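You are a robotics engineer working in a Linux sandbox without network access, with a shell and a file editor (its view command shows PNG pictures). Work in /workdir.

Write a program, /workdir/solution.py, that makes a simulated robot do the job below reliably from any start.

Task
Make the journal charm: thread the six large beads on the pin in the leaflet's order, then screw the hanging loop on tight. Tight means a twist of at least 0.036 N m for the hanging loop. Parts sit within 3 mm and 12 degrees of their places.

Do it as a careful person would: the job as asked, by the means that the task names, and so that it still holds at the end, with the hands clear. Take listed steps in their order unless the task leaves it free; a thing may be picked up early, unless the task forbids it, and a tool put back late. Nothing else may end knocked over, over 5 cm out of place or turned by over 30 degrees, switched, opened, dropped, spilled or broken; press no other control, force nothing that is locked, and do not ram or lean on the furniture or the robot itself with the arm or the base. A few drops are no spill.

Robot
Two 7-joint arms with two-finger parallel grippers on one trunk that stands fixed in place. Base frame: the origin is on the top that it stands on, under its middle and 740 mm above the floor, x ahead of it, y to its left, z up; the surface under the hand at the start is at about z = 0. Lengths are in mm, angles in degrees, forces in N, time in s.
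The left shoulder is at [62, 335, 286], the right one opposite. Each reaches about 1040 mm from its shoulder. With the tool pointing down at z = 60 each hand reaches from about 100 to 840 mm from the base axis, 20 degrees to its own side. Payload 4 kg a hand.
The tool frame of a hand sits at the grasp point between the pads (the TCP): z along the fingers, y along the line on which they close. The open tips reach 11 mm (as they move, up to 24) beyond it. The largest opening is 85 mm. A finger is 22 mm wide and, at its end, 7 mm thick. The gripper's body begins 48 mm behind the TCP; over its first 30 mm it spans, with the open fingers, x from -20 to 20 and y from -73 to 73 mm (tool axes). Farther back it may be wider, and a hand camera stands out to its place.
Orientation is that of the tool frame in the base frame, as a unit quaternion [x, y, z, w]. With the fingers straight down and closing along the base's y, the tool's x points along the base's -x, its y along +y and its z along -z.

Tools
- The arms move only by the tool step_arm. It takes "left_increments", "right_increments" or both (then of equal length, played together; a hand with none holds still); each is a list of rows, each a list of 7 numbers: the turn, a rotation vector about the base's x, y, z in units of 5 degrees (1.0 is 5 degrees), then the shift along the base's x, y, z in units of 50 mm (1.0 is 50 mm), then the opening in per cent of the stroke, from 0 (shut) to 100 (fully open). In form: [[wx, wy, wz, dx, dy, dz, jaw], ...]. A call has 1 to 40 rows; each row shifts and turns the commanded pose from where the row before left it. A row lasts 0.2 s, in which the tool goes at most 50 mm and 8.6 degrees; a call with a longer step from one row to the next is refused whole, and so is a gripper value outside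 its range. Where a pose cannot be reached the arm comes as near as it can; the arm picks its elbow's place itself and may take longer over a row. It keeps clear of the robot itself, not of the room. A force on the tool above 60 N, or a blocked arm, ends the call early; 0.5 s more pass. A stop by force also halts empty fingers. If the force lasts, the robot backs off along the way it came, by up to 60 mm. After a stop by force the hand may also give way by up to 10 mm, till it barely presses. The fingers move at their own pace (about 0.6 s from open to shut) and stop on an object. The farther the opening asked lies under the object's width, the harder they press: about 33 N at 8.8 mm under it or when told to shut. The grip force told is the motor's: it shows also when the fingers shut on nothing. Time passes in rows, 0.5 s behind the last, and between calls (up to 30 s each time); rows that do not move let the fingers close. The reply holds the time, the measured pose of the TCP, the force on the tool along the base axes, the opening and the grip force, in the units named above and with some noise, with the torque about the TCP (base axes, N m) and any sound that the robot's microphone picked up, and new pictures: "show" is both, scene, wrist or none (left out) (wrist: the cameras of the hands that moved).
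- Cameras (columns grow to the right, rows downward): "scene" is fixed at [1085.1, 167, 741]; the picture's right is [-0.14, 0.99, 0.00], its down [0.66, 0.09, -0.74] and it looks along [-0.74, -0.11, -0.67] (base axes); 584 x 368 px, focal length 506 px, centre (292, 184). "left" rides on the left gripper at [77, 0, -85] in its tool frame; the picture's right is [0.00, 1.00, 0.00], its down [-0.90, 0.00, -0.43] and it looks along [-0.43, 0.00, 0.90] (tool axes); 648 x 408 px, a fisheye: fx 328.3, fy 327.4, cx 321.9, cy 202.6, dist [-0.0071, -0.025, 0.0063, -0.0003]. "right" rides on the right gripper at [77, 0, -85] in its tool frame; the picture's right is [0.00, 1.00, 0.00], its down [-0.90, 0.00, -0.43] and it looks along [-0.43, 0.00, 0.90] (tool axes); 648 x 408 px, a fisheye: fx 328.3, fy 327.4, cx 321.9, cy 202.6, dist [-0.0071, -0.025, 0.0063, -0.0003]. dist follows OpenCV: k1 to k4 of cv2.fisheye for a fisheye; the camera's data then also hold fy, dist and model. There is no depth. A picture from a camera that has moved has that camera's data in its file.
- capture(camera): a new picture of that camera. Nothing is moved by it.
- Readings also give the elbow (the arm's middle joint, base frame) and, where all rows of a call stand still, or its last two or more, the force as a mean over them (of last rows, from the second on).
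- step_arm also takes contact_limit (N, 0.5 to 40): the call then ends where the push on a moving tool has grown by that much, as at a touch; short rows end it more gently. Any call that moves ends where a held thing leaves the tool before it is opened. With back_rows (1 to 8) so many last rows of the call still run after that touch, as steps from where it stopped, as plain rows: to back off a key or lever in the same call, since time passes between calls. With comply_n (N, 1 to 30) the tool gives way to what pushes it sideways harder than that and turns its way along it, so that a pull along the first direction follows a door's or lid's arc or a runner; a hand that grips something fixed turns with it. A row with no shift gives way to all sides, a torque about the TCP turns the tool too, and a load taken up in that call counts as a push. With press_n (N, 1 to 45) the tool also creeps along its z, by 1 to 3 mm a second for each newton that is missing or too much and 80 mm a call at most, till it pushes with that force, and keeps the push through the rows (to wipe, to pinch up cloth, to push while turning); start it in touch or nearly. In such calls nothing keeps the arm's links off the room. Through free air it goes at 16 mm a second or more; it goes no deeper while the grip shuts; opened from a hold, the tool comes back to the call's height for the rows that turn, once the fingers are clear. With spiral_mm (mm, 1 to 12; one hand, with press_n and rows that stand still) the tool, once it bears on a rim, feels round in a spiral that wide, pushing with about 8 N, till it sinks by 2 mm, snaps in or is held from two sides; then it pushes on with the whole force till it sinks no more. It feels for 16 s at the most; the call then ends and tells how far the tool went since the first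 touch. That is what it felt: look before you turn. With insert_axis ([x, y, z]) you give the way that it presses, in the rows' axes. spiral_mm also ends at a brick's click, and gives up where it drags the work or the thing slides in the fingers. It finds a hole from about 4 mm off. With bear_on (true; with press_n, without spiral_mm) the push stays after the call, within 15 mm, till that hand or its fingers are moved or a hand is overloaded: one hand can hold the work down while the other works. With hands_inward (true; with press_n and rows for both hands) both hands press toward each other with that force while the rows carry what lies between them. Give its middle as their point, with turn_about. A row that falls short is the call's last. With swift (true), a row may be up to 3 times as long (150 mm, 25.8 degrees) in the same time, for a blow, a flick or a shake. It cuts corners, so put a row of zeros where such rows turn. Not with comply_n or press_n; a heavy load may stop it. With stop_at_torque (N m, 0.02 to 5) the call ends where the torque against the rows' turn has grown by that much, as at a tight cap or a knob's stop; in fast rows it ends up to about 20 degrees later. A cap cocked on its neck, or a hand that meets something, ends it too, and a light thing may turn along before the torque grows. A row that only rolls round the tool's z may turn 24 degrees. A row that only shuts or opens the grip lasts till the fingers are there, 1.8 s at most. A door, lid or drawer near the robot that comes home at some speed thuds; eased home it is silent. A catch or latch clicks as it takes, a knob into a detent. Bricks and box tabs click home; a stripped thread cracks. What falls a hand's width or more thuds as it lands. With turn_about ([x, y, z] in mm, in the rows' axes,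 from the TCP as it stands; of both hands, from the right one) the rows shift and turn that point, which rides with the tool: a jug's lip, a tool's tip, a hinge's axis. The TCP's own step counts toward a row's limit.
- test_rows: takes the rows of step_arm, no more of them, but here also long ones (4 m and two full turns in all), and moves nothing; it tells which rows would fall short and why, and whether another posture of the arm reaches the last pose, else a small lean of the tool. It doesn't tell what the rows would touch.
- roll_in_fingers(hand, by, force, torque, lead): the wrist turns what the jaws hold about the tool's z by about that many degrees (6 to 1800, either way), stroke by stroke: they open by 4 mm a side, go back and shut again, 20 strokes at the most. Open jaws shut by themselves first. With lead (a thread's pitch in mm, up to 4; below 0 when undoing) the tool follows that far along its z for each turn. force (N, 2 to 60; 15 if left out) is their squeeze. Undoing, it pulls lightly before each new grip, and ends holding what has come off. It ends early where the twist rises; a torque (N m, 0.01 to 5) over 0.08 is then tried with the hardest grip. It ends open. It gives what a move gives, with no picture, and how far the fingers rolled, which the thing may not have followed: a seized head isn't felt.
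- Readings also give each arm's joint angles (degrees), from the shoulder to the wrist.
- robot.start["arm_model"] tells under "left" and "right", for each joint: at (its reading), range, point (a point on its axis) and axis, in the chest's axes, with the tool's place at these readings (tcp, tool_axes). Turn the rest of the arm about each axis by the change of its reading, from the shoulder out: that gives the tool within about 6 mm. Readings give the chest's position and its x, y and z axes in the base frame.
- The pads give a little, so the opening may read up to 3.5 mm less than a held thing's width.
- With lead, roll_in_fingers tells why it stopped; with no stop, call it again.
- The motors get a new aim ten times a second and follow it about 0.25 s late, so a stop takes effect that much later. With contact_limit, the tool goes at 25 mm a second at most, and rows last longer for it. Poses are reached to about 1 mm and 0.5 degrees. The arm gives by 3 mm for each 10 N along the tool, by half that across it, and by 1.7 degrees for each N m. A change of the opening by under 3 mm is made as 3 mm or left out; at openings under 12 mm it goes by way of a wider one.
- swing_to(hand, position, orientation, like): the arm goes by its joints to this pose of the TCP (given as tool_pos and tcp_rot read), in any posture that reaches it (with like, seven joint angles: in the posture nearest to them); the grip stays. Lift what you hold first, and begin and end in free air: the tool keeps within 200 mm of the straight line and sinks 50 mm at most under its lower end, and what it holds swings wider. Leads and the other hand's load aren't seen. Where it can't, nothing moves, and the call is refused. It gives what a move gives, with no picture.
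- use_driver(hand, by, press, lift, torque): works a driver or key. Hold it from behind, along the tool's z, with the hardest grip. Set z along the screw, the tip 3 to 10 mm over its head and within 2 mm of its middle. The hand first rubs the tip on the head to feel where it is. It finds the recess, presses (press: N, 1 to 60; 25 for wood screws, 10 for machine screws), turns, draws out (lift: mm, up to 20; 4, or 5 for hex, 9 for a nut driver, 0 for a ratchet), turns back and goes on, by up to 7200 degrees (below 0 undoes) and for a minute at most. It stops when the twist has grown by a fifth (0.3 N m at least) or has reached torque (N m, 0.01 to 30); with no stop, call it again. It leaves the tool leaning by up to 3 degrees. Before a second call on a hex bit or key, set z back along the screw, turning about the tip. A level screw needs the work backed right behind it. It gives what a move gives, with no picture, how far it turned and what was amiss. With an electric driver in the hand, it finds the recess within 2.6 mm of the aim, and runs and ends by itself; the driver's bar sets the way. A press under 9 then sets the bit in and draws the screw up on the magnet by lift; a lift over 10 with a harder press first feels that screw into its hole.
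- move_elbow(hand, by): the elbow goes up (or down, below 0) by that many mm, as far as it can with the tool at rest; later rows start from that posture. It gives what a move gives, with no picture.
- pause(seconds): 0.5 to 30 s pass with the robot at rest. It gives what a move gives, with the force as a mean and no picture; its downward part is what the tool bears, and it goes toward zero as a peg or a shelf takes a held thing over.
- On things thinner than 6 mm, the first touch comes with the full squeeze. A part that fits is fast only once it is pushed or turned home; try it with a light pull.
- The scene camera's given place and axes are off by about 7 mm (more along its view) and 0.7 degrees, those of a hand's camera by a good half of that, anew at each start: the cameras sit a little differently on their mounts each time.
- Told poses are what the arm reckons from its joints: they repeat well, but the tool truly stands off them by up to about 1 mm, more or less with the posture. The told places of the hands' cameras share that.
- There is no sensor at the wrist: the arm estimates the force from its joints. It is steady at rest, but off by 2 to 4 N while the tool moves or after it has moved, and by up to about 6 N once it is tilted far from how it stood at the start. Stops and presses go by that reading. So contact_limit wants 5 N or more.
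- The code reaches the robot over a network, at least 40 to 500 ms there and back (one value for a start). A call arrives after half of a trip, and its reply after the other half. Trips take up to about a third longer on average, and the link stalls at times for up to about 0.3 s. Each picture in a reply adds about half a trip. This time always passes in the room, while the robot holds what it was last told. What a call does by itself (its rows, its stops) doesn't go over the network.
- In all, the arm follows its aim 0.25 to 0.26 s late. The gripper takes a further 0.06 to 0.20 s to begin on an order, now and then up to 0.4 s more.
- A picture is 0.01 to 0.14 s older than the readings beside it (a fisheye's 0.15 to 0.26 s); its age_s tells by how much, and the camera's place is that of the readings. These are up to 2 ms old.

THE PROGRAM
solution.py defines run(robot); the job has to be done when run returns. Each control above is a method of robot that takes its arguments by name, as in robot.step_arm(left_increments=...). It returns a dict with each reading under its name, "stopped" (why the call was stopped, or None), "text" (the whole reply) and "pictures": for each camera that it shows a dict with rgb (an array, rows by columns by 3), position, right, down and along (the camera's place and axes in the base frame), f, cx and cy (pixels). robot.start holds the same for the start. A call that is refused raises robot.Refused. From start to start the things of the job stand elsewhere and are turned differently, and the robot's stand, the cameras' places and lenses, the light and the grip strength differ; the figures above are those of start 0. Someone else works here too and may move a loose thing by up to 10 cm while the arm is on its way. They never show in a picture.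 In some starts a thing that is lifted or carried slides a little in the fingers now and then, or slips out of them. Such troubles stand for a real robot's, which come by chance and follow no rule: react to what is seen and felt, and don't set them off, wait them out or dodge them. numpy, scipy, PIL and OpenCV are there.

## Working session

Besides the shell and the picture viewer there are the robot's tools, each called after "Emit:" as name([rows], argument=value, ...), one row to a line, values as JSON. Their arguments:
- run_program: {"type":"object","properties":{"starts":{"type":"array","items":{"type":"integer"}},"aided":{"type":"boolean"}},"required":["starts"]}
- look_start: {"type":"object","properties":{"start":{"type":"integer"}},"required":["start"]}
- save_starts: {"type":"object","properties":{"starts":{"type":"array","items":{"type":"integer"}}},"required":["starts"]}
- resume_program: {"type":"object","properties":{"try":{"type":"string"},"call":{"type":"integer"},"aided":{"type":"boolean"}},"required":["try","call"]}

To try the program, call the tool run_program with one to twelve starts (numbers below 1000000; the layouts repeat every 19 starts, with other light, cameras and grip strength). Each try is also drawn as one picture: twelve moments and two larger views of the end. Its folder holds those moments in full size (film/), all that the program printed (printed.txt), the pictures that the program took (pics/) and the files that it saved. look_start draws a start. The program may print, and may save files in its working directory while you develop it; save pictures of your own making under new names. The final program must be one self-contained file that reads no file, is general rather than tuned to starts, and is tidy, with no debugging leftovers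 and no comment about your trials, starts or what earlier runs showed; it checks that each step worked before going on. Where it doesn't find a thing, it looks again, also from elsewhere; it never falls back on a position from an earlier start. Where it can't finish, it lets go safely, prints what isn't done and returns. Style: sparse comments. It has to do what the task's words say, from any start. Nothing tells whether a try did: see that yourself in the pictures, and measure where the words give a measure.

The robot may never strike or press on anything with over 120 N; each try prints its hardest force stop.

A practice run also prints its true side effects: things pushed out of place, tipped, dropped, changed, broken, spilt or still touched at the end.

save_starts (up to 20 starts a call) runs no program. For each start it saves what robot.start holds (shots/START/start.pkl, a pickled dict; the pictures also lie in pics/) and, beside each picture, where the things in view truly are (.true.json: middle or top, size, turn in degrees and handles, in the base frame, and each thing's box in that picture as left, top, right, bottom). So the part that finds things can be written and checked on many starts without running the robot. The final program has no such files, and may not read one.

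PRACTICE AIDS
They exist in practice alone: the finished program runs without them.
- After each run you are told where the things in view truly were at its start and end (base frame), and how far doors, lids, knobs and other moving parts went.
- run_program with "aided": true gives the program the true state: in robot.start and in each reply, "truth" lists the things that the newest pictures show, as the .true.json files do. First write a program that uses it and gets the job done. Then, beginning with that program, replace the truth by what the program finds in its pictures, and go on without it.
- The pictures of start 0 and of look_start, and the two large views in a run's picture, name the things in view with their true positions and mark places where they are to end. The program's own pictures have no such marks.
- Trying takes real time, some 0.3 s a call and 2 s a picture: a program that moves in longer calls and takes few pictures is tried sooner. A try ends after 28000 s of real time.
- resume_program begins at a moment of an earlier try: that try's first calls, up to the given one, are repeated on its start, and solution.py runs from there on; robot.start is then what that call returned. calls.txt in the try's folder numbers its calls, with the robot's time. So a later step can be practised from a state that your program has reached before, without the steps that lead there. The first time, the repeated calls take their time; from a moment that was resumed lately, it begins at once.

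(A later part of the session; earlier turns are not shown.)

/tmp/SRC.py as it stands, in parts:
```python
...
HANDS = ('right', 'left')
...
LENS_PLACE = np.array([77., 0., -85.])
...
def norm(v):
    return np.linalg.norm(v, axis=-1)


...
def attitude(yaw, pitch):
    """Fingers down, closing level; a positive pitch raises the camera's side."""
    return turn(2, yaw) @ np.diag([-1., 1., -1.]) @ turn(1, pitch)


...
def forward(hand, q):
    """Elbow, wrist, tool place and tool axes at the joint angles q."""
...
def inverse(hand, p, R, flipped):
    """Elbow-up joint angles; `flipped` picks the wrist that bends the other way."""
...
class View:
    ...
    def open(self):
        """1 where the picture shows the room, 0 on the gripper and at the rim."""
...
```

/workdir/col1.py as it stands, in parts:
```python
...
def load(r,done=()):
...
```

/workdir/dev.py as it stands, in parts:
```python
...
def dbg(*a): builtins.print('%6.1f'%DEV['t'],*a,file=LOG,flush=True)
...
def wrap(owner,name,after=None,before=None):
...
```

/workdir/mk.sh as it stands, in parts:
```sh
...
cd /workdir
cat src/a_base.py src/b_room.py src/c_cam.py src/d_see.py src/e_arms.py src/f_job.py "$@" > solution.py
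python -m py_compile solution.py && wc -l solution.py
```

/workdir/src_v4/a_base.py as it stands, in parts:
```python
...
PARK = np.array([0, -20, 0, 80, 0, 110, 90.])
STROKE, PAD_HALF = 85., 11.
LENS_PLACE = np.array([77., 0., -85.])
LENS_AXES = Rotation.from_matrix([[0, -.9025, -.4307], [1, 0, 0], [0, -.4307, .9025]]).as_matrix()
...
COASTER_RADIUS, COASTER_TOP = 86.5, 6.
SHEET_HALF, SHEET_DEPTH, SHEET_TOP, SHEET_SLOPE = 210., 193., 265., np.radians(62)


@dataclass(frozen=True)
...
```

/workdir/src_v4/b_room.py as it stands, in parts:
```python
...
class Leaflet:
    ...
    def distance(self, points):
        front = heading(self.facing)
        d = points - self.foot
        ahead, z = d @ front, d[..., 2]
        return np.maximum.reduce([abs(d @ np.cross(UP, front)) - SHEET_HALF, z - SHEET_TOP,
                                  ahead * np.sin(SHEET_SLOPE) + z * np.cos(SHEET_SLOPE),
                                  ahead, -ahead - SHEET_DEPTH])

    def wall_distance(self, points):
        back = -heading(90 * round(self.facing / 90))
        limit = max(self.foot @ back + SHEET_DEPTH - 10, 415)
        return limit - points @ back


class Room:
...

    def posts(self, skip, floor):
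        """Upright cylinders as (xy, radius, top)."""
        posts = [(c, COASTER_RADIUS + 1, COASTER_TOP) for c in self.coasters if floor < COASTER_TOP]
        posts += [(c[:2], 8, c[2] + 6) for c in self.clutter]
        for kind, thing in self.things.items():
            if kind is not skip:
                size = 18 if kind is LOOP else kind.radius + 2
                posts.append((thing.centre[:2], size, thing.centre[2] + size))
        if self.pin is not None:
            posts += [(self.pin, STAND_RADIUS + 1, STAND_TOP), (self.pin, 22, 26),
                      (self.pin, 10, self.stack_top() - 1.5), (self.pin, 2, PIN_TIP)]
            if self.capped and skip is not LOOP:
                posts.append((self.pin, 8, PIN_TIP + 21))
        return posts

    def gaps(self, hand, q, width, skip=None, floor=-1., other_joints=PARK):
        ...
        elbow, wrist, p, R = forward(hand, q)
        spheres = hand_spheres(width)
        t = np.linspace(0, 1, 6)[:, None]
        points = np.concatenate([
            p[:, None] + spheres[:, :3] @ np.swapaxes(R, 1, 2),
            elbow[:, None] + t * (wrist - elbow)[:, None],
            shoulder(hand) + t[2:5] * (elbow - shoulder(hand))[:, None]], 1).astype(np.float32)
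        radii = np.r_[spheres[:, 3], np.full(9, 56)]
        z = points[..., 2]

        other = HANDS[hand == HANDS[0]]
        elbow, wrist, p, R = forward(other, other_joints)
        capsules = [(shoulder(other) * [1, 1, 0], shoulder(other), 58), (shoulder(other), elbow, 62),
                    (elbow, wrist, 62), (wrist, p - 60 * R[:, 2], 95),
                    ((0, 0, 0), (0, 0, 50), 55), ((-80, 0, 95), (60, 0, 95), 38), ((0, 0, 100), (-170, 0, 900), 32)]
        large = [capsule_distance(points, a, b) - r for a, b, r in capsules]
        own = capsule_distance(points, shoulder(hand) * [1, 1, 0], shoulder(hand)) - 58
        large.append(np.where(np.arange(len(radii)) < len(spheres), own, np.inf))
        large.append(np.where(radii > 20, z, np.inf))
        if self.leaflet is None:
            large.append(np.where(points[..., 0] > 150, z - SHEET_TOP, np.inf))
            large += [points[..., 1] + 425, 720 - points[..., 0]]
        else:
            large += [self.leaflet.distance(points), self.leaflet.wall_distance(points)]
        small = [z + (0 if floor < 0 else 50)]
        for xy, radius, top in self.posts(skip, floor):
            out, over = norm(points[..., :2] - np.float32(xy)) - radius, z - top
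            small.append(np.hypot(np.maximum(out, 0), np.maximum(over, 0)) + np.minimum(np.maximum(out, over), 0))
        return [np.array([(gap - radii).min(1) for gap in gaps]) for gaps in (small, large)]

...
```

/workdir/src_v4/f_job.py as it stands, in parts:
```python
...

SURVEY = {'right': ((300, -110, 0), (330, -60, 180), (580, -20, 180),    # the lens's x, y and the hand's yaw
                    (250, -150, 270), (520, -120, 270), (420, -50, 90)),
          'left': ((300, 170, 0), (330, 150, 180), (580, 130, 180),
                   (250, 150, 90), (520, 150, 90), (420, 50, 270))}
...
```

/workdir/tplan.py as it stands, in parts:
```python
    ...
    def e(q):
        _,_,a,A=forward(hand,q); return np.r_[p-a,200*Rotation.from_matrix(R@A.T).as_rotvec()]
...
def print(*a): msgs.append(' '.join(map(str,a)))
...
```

View /workdir/tmp_a.png

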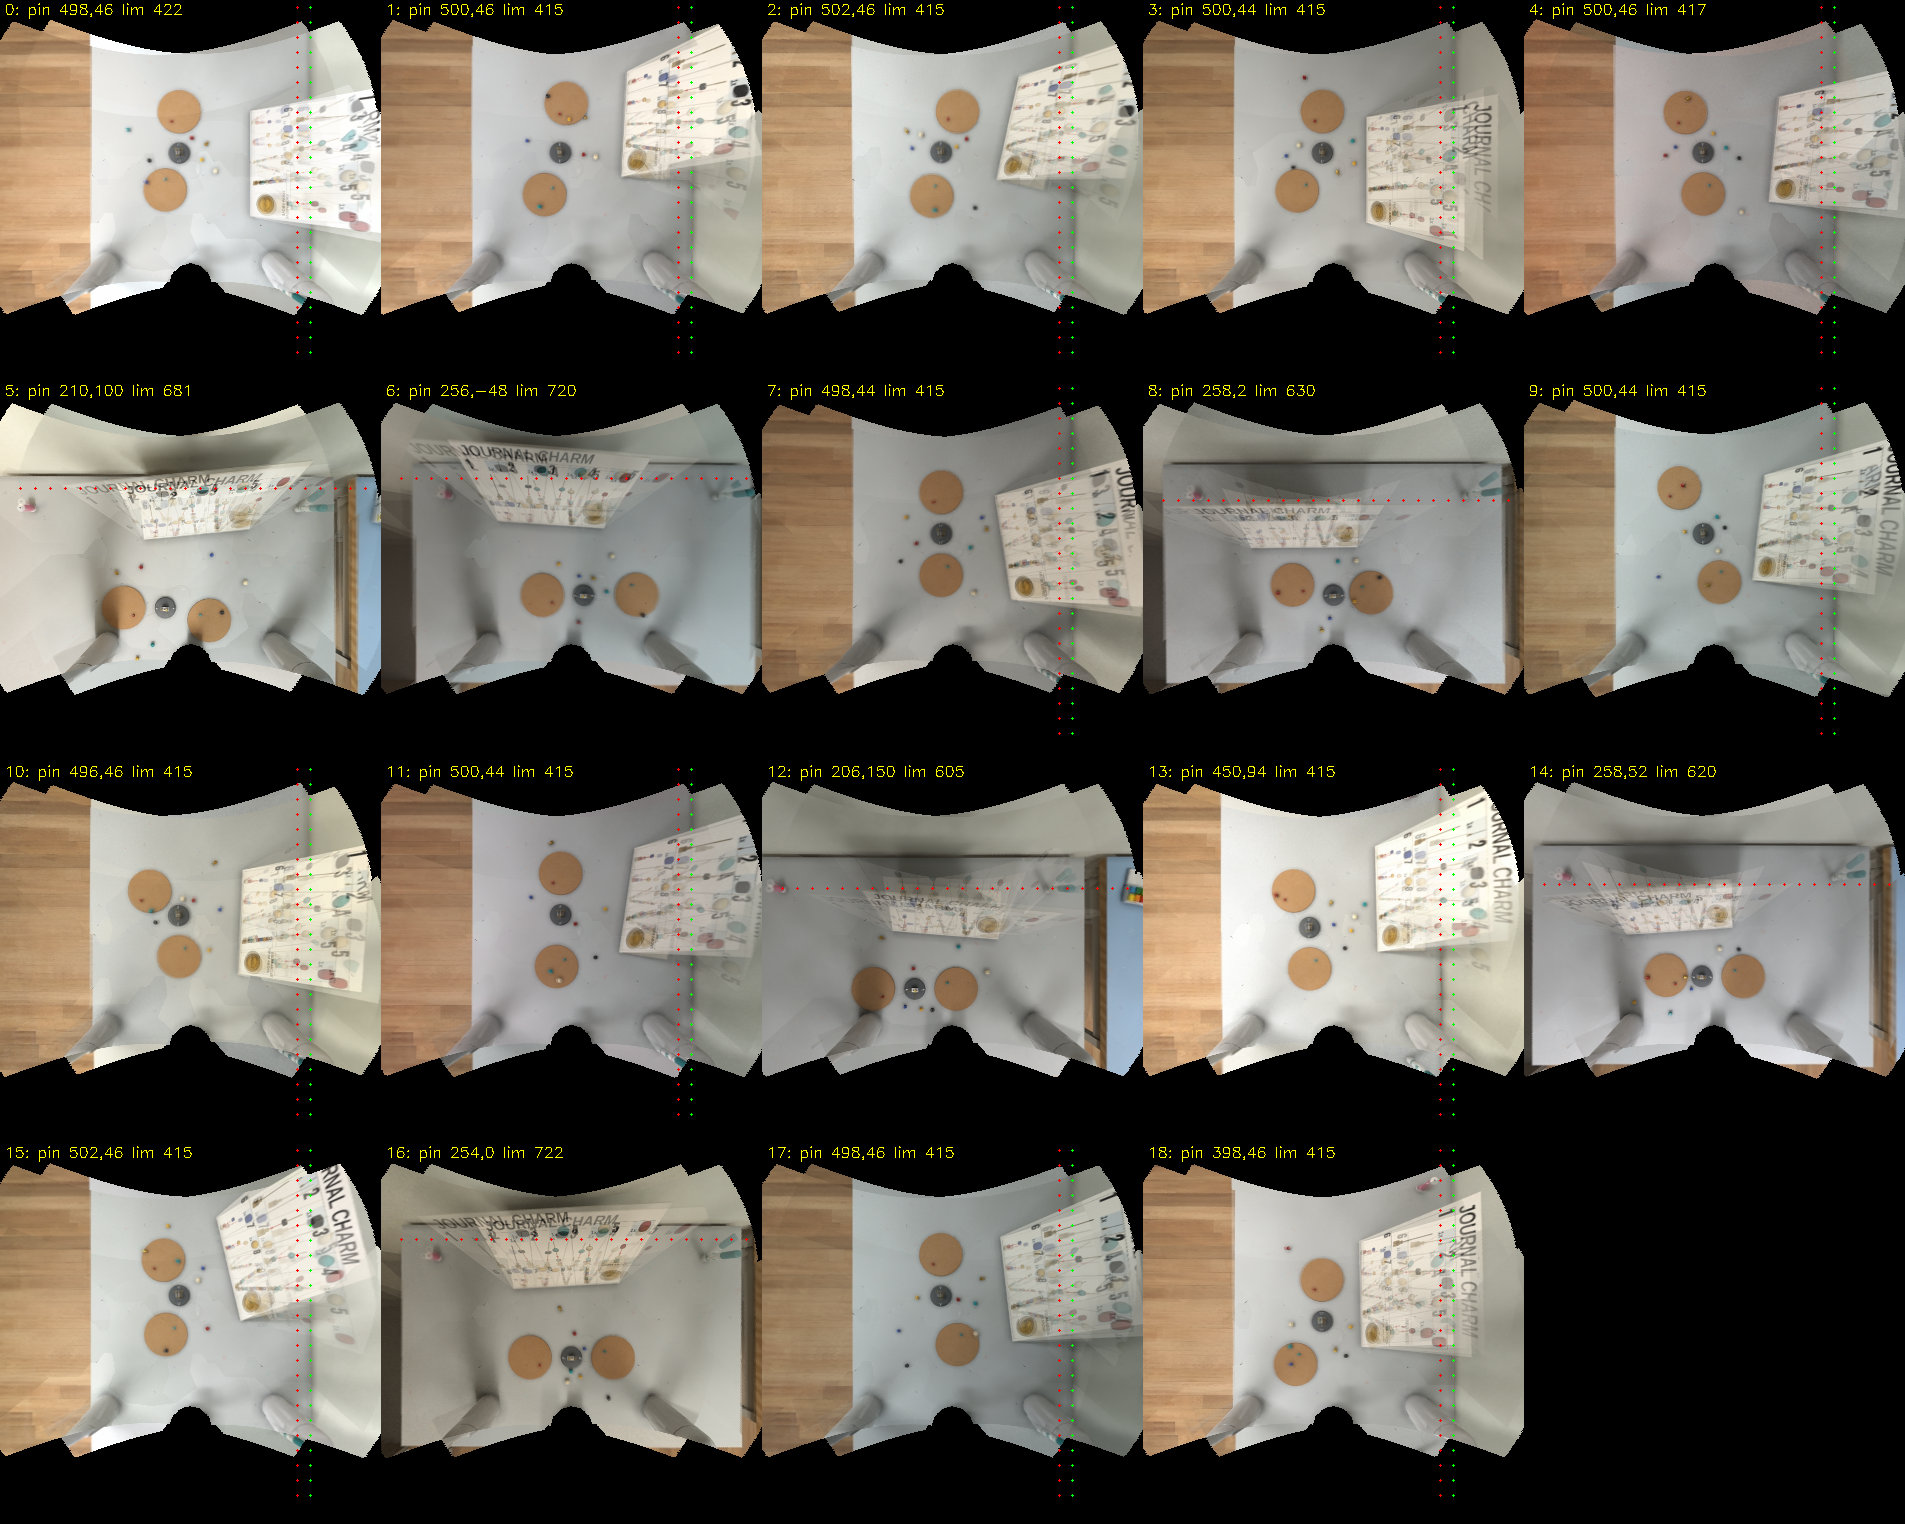

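```bash
cd /workdir; cat > t_n.py <<'E'
exec(open('data.py').read())
rows=[]
for f in glob.glob('runs/02[3-8]_*/v*.pkl')+glob.glob('runs/030_*/v*.pkl'):
    d=pickle.load(open(f,'rb')); h,q=d['hand'],d['q']; e,w,p,R=forward(h,q)
    qp=inverse(h,p,R,q[5]<0); ep=forward(h,qp)[0]
    rows.append((f[5:-4],h,int(f.split('start')[1].split('/')[0])%19,q,e,ep))
print('by elbow y'); [print(*r) for r in sorted([r for r in rows if r[1]=='right'],key=lambda r:r[4][1])[:10]]
print('by deviation'); [print(*r) for r in sorted(rows,key=lambda r:-norm(r[4]-r[5]))[:8]]
print(np.percentile([norm(r[4]-r[5]) for r in rows],[50,90,99]))
print('by q3'); [print(*r) for r in sorted(rows,key=lambda r:-abs(r[3][2]))[:4]]
exec(open('src/f_job.py').read().split('PROBE_STEP =')[0])
for h in HANDS:
  for x,y,yaw in SURVEY[h]:
    R=attitude(yaw,25); q=inverse(h,np.array([x,y,450])-R@LENS_PLACE,R,False); print(h,x,y,yaw,q,forward(h,q)[0])
E
python t_n.py; python - <<'E'
import pickle,glob,numpy as np
E=[(pickle.load(open(f,'rb'))['right_elbow'],int(f.split('/')[-2])%19) for f in glob.glob('/workdir/shots/*/start.pkl')]
print(sorted(E,key=lambda e:e[0][1])[:6]); print([e for e in E if e[1]==13])
E
cat tplan.py | head -50
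```

```text
by elbow y
030_start119/v077_hanging_pick right 5 [-147.7   39.6    3.6  137.2   11.3   32.7    5.5] [-166.72 -473.33  610.03] [-172.93 -462.38  610.28]
030_start119/v057_hanging_find right 5 [ 42.3 -25.7   0.1 128.8   0.1  76.7  18. ] [ -74.97 -452.81  664.97] [ -75.39 -452.35  664.97]
030_start119/v076_hanging_measure_from_above right 5 [-147.4   30.8    3.9  136.2    9.6   42.3    8. ] [-121.52 -446.09  647.25] [-127.   -436.38  647.44]
030_start119/v075_hanging_inspect right 5 [-147.2   26.9    3.1  134.9    9.6   47.5    8.5] [-100.03 -433.13  661.07] [-104.03 -426.27  661.17]
030_start119/v073_hanging_find right 5 [-141.8   10.9    3.9  138.7    6.9   42.3 -159.5] [  -2.53 -379.21  699.01] [  -5.2  -375.33  699.04]
028_start103/v063_hanging_take_aim right 8 [ -2.5  63.6   1.6 120.7 123.3 -88.9   4.4] [ 436.56 -346.44  472.9 ] [ 436.07 -354.47  473.  ]
027_start122/v059_hanging_take_aim right 8 [ -2.1  63.6   2.1 120.7 123.2 -89.2   4.7] [ 436.66 -343.81  472.9 ] [ 436.04 -354.36  473.08]
027_start123/v001__sweep right 9 [ 62.4  -1.8  -5.7 107.6  25.2  66.3 -76.5] [  53.88 -341.71  706.39] [  55.14 -342.22  706.39]
028_start117/v001__sweep right 3 [ 62.2  -1.8  -5.6 107.5  24.8  66.3 -76.2] [  53.84 -341.69  706.39] [  55.07 -342.19  706.39]
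023_start114/v001__sweep right 0 [ 62.1  -1.7  -5.9 107.4  25.   66.3 -76.4] [  54.16 -341.03  706.41] [  55.39 -341.53  706.42]
by deviation
028_start119/v064_hanging_on_pin left 5 [ -5.   39.2 -96.8 125.4  44.4  67.7 125.1] [324.95 353.18 611.9 ] [ 88.07 284.37 703.18]
027_start119/v077_hanging_on_pin left 5 [ -5.5  37.7 -96.  125.6  43.5  66.2 121.3] [316.15 354.66 618.75] [ 87.15 285.8  703.39]
028_start128/v068_hanging_on_pin left 14 [  1.5  33.3 -77.3 115.2  38.   61.1 130.5] [290.95 323.95 637.51] [122.08 243.28 692.86]
023_start109/v071_hanging_on_pin left 14 [  1.   33.  -77.  115.3  37.3  60.5 128.9] [289.15 326.   638.71] [122.65 244.18 692.96]
028_start103/v066_hanging_on_pin left 8 [ 13.   34.5 -69.4 108.4  37.4  62.2 131.6] [292.24 276.38 632.59] [131.08 211.23 683.18]
027_start122/v062_hanging_on_pin left 8 [ 12.2  34.2 -69.  108.4  36.2  61.3 128.1] [291.18 280.02 633.84] [132.83 212.67 683.29]
023_start113/v059_hanging_on_pin left 18 [  3.1  36.5 -58.1  98.   34.4  63.5 133.6] [309.94 316.46 624.06] [200.19 213.83 665.17]
023_start108/v059_hanging_on_pin left 13 [ 12.2  29.1 -28.   95.   15.6  59.1  53.3] [260.03 286.75 653.48] [223.18 232.12 661.12]
[ 2.83  7.83 20.76]
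by q3
028_start119/v064_hanging_on_pin left 5 [ -5.   39.2 -96.8 125.4  44.4  67.7 125.1] [324.95 353.18 611.9 ] [ 88.07 284.37 703.18]
027_start119/v077_hanging_on_pin left 5 [ -5.5  37.7 -96.  125.6  43.5  66.2 121.3] [316.15 354.66 618.75] [ 87.15 285.8  703.39]
028_start128/v068_hanging_on_pin left 14 [  1.5  33.3 -77.3 115.2  38.   61.1 130.5] [290.95 323.95 637.51] [122.08 243.28 692.86]
023_start109/v071_hanging_on_pin left 14 [  1.   33.  -77.  115.3  37.3  60.5 128.9] [289.15 326.   638.71] [122.65 244.18 692.96]
right 300 -110 0 [ 28.53  21.12   0.    79.41 -11.89 101.51 151.36] [ 193.18 -257.59  678.35]
right 330 -60 180 [ 68.69  -1.72   0.   107.5   25.37  66.78 -77.3 ] [  55.41 -341.77  706.41]
right 580 -20 180 [ 41.1   22.61   0.    77.15  18.32  62.12 -47.13] [ 181.93 -223.63  674.25]
right 250 -150 270 [  4.61 -15.99   0.   118.75 -25.67  76.51  91.31] [ -55.55 -339.33  690.32]
right 520 -120 270 [  5.63  21.34   0.    79.08 -25.45  78.19  89.36] [ 212.37 -314.98  677.76]
right 420 -50 90 [  51.01   37.79    0.     51.75   16.4   109.62 -138.09] [ 222.24 -129.61  618.36]
left 300 170 0 [ 21.57  17.68   0.    84.4   -9.12 101.22 158.5 ] [178.86 283.01 686.72]
left 330 150 180 [ 59.66 -13.3    0.   116.99  23.72  65.05 -67.65] [ 11.1  413.56 695.31]
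left 580 130 180 [ 29.37  14.04   0.    89.41  14.6   55.32 -35.46] [148.95 279.93 694.03]
left 250 150 90 [  4.61 -15.99   0.   118.75 -25.67  76.51  91.31] [-55.55 339.33 690.32]
left 520 150 90 [  1.91  21.07   0.    79.48 -25.43  79.64  92.78] [211.18 324.96 678.47]
left 420 50 270 [  51.01   37.79    0.     51.75   16.4   109.62 -138.09] [222.24 129.61 618.36]
[([177.9, -503.0, 651.0], 16), ([239.1, -469.0, 641.2], 8), ([239.0, -468.0, 640.8], 16), ([195.0, -459.0, 663.0], 5), ([248.0, -448.1, 643.9], 5), ([140.0, -419.0, 690.1], 16)]
[([126.8, -334.0, 701.0], 13), ([133.1, -339.1, 699.9], 13), ([162.8, -344.1, 692.9], 13)]
from data import *
load_src(['e_arms','f_job'],globals())
import collections
starts=[pickle.load(open(f,'rb')) for f in sorted(glob.glob('shots/*/start.pkl'))]
def dls(hand,q,p,R):
    q=q.copy()
    def e(q):
        _,_,a,A=forward(hand,q); return np.r_[p-a,200*Rotation.from_matrix(R@A.T).as_rotvec()]
    for _ in range(30):
        r=e(q); J=np.array([(r-e(q+.01*d))/.01 for d in np.eye(7)]).T
        q+=np.clip(J.T@np.linalg.solve(J@J.T+.1*np.eye(6),r),-5,5)
    return q
class FA(Arms):
    def __init__(s,room,st):
        s.room=room; room.joints={h:np.array(st[h+'_joint angles'],float) for h in HANDS}
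        s.opening={h:85. for h in HANDS}; s.aim={h:s.pose(h) for h in HANDS}; s.n=0; s.worst=99
    def pose(s,h): return forward(h,s.room.joints[h])[2:]
    def width(s,h): return s.opening[h]
    def shift(s,h,to=None,opening=None,**k):
        if opening is not None: s.opening[h]=opening
        if to is not None:
            s.room.joints[h]=dls(h,s.room.joints[h],to,s.aim[h][1]); s.aim[h]=s.pose(h)
    def look(s,h,to=None,opening=None): s.shift(h,to,opening); return s.aim[h]
    def swing(s,h,q,splits=2): s.room.joints[h]=q; s.aim[h]=s.pose(h); s.n+=1
rng=np.random.default_rng(int(sys.argv[1])); C=collections.Counter()
msgs=[]
def print(*a): msgs.append(' '.join(map(str,a)))
import builtins
for n in range(int(sys.argv[2])):
    si=rng.integers(len(starts)); j=Job.__new__(Job); j.room=room=Room(); j.arms=arms=FA(room,starts[si]); j.hand='right'; msgs.clear(); t0=time.time()
    f=rng.choice([90,180,270],p=[.47,.47,.06])
    if f==180: pin=np.array([rng.uniform(190,320),rng.uniform(-100,170)]); foot=np.r_[pin[0]+rng.uniform(175,320),pin[1]+rng.uniform(-140,140),0]
    else:
        pin=np.array([rng.uniform(380,560),rng.uniform(20,120)]); foot=np.r_[pin[0]+rng.uniform(-90,130),max(pin[1]-rng.uniform(150,300),-250),0]
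        if f==270: pin[1]*=-1; foot[1]*=-1
    leaf=Leaflet(foot,f+rng.uniform(-15,15)); step='start'
    try:
        for h in HANDS: arms.rise(h,400)
        for h in HANDS: attempt(arms.park,h)
        step='sweep'; calibrate=lambda v:0; [j.sweep(h,SURVEY[h][:rng.choice([3,6])]) for h in HANDS]
        room.leaflet=leaf; room.pin=pin; step='read'
        read_order=lambda v,l:BEADS
        j.read_leaflet(); msgs.pop()
        step='pin'; v=j.views_around(np.r_[pin,90],(200,240),4); C['pinviews',len(v)]+=1
        room.stack=list(BEADS); room.capped=True; step='loop'
        j.reach_loop(np.r_[pin,CAP_GRIP_HEIGHT]); arms.shift(j.hand,np.r_[pin,CAP_GRIP_HEIGHT+40])
        step='park'
        for h in HANDS: arms.park(h)
    except Trouble as e: msgs.append('FAIL %s %s'%(step,e)); C['fail']+=1
    if msgs: builtins.print(si,pin,foot,round(leaf.facing),msgs,'%.1fs'%(time.time()-t0))
```

```bash
cd /workdir; python - <<'E'
def sub(f,a,b):
    s=open(f).read(); assert s.count(a)==1,(f,a,s.count(a)); open(f,'w').write(s.replace(a,b))
sub('src/a_base.py',"STROKE, PAD_HALF = 85., 11.\n","ELBOW_BULGE = 79.    # of its housing, to the side\nSTROKE, PAD_HALF = 85., 11.\n")
sub('src/b_room.py','''    def posts(self, skip, floor):''','''    def wall_distance(self, points):
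        if self.leaflet is None:
            return np.minimum(points[..., 1] + NEAREST_WALL, 720 - points[..., 0])
        return self.leaflet.wall_distance(points)

    def posts(self, skip, floor):''')
sub('src/b_room.py',"SHEET_DEPTH - 10, 415)","SHEET_DEPTH - 10, NEAREST_WALL)")
sub('src/a_base.py',"np.radians(62)\n","np.radians(62)\nNEAREST_WALL = 415.    # from the base axis: a wall may stand right beside a shoulder\n")
sub('src/b_room.py','''        z = points[..., 2]

        other''','''        z = points[..., 2]
        # The elbow's gap counts fivefold, so that the usual margins do not rule out an upright arm beside a wall.
        beside_wall = 5 * (self.wall_distance(elbow) - ELBOW_BULGE)

        other''')
sub('src/b_room.py','''        large.append(np.where(radii > 20, z, np.inf))
        if self.leaflet is None:
            large.append(np.where(points[..., 0] > 150, z - SHEET_TOP, np.inf))
            large += [points[..., 1] + 425, 720 - points[..., 0]]
        else:
            large += [self.leaflet.distance(points), self.leaflet.wall_distance(points)]
''','''        large += [np.where(radii > 20, z, np.inf), self.wall_distance(points), beside_wall[:, None] + radii]
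        if self.leaflet is None:
            large.append(np.where(points[..., 0] > 150, z - SHEET_TOP, np.inf))
        else:
            large.append(self.leaflet.distance(points))
''')
sub('src/f_job.py',"(330, -60, 180)","(350, -60, 180)")
sub('src/f_job.py',"(250, -150, 270)","(250, -170, 270)")
E
cat >> dev.py <<'E'
def _elb(r,s,c,**k):
    e=r.get('right_elbow')
    if e is not None and e[1]<-339 and (s.room.leaflet is None or abs(s.room.leaflet.facing-90)<45): dbg('  ELBOW',c,e,r['right_joint angles'])
wrap(Arms,'call',_elb)
E
python - <<'E'
import os;os.chdir('/workdir')
exec(open('data.py').read())
exec(open('src/f_job.py').read().split('PROBE_STEP =')[0])
for x,y,yaw in SURVEY['right']:
    R=attitude(yaw,25); q=inverse('right',np.array([x,y,450])-R@LENS_PLACE,R,False); print(x,y,yaw,q,forward('right',q)[0])
S=[pickle.load(open(f,'rb')) for f in glob.glob('shots/*/start.pkl')]
print(len(S),np.percentile([s[h+'_tool_pos'][2] for s in S for h in HANDS],[0,5,50,100]))
E
export OMP_NUM_THREADS=1 OPENBLAS_NUM_THREADS=1; (timeout 500 python tplan.py 21 60 >/tmp/p1 2>&1 & timeout 500 python trand.py 22 60 >/tmp/p2 2>&1; wait); tail -15 /tmp/p1 | cut -c1-220; echo; tail -15 /tmp/p2 | cut -c1-220
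```

```text
300 -110 0 [ 28.53  21.12   0.    79.41 -11.89 101.51 151.36] [ 193.18 -257.59  678.35]
350 -60 180 [ 65.1   -0.64   0.   106.46  24.96  65.28 -73.89] [  58.01 -334.29  706.57]
580 -20 180 [ 41.1   22.61   0.    77.15  18.32  62.12 -47.13] [ 181.93 -223.63  674.25]
250 -170 270 [ -1.41 -16.08   0.   118.8  -25.49  79.08  96.71] [ -56.49 -327.14  690.14]
520 -120 270 [  5.63  21.34   0.    79.08 -25.45  78.19  89.36] [ 212.37 -314.98  677.76]
420 -50 90 [  51.01   37.79    0.     51.75   16.4   109.62 -138.09] [ 222.24 -129.61  618.36]
62 [266.   269.91 325.   375.9 ]
Counter({('pinviews', 4): 60})

0 of 60 moved 7 [0.6  0.49 0.51 0.6  0.57 0.52 0.55]
```

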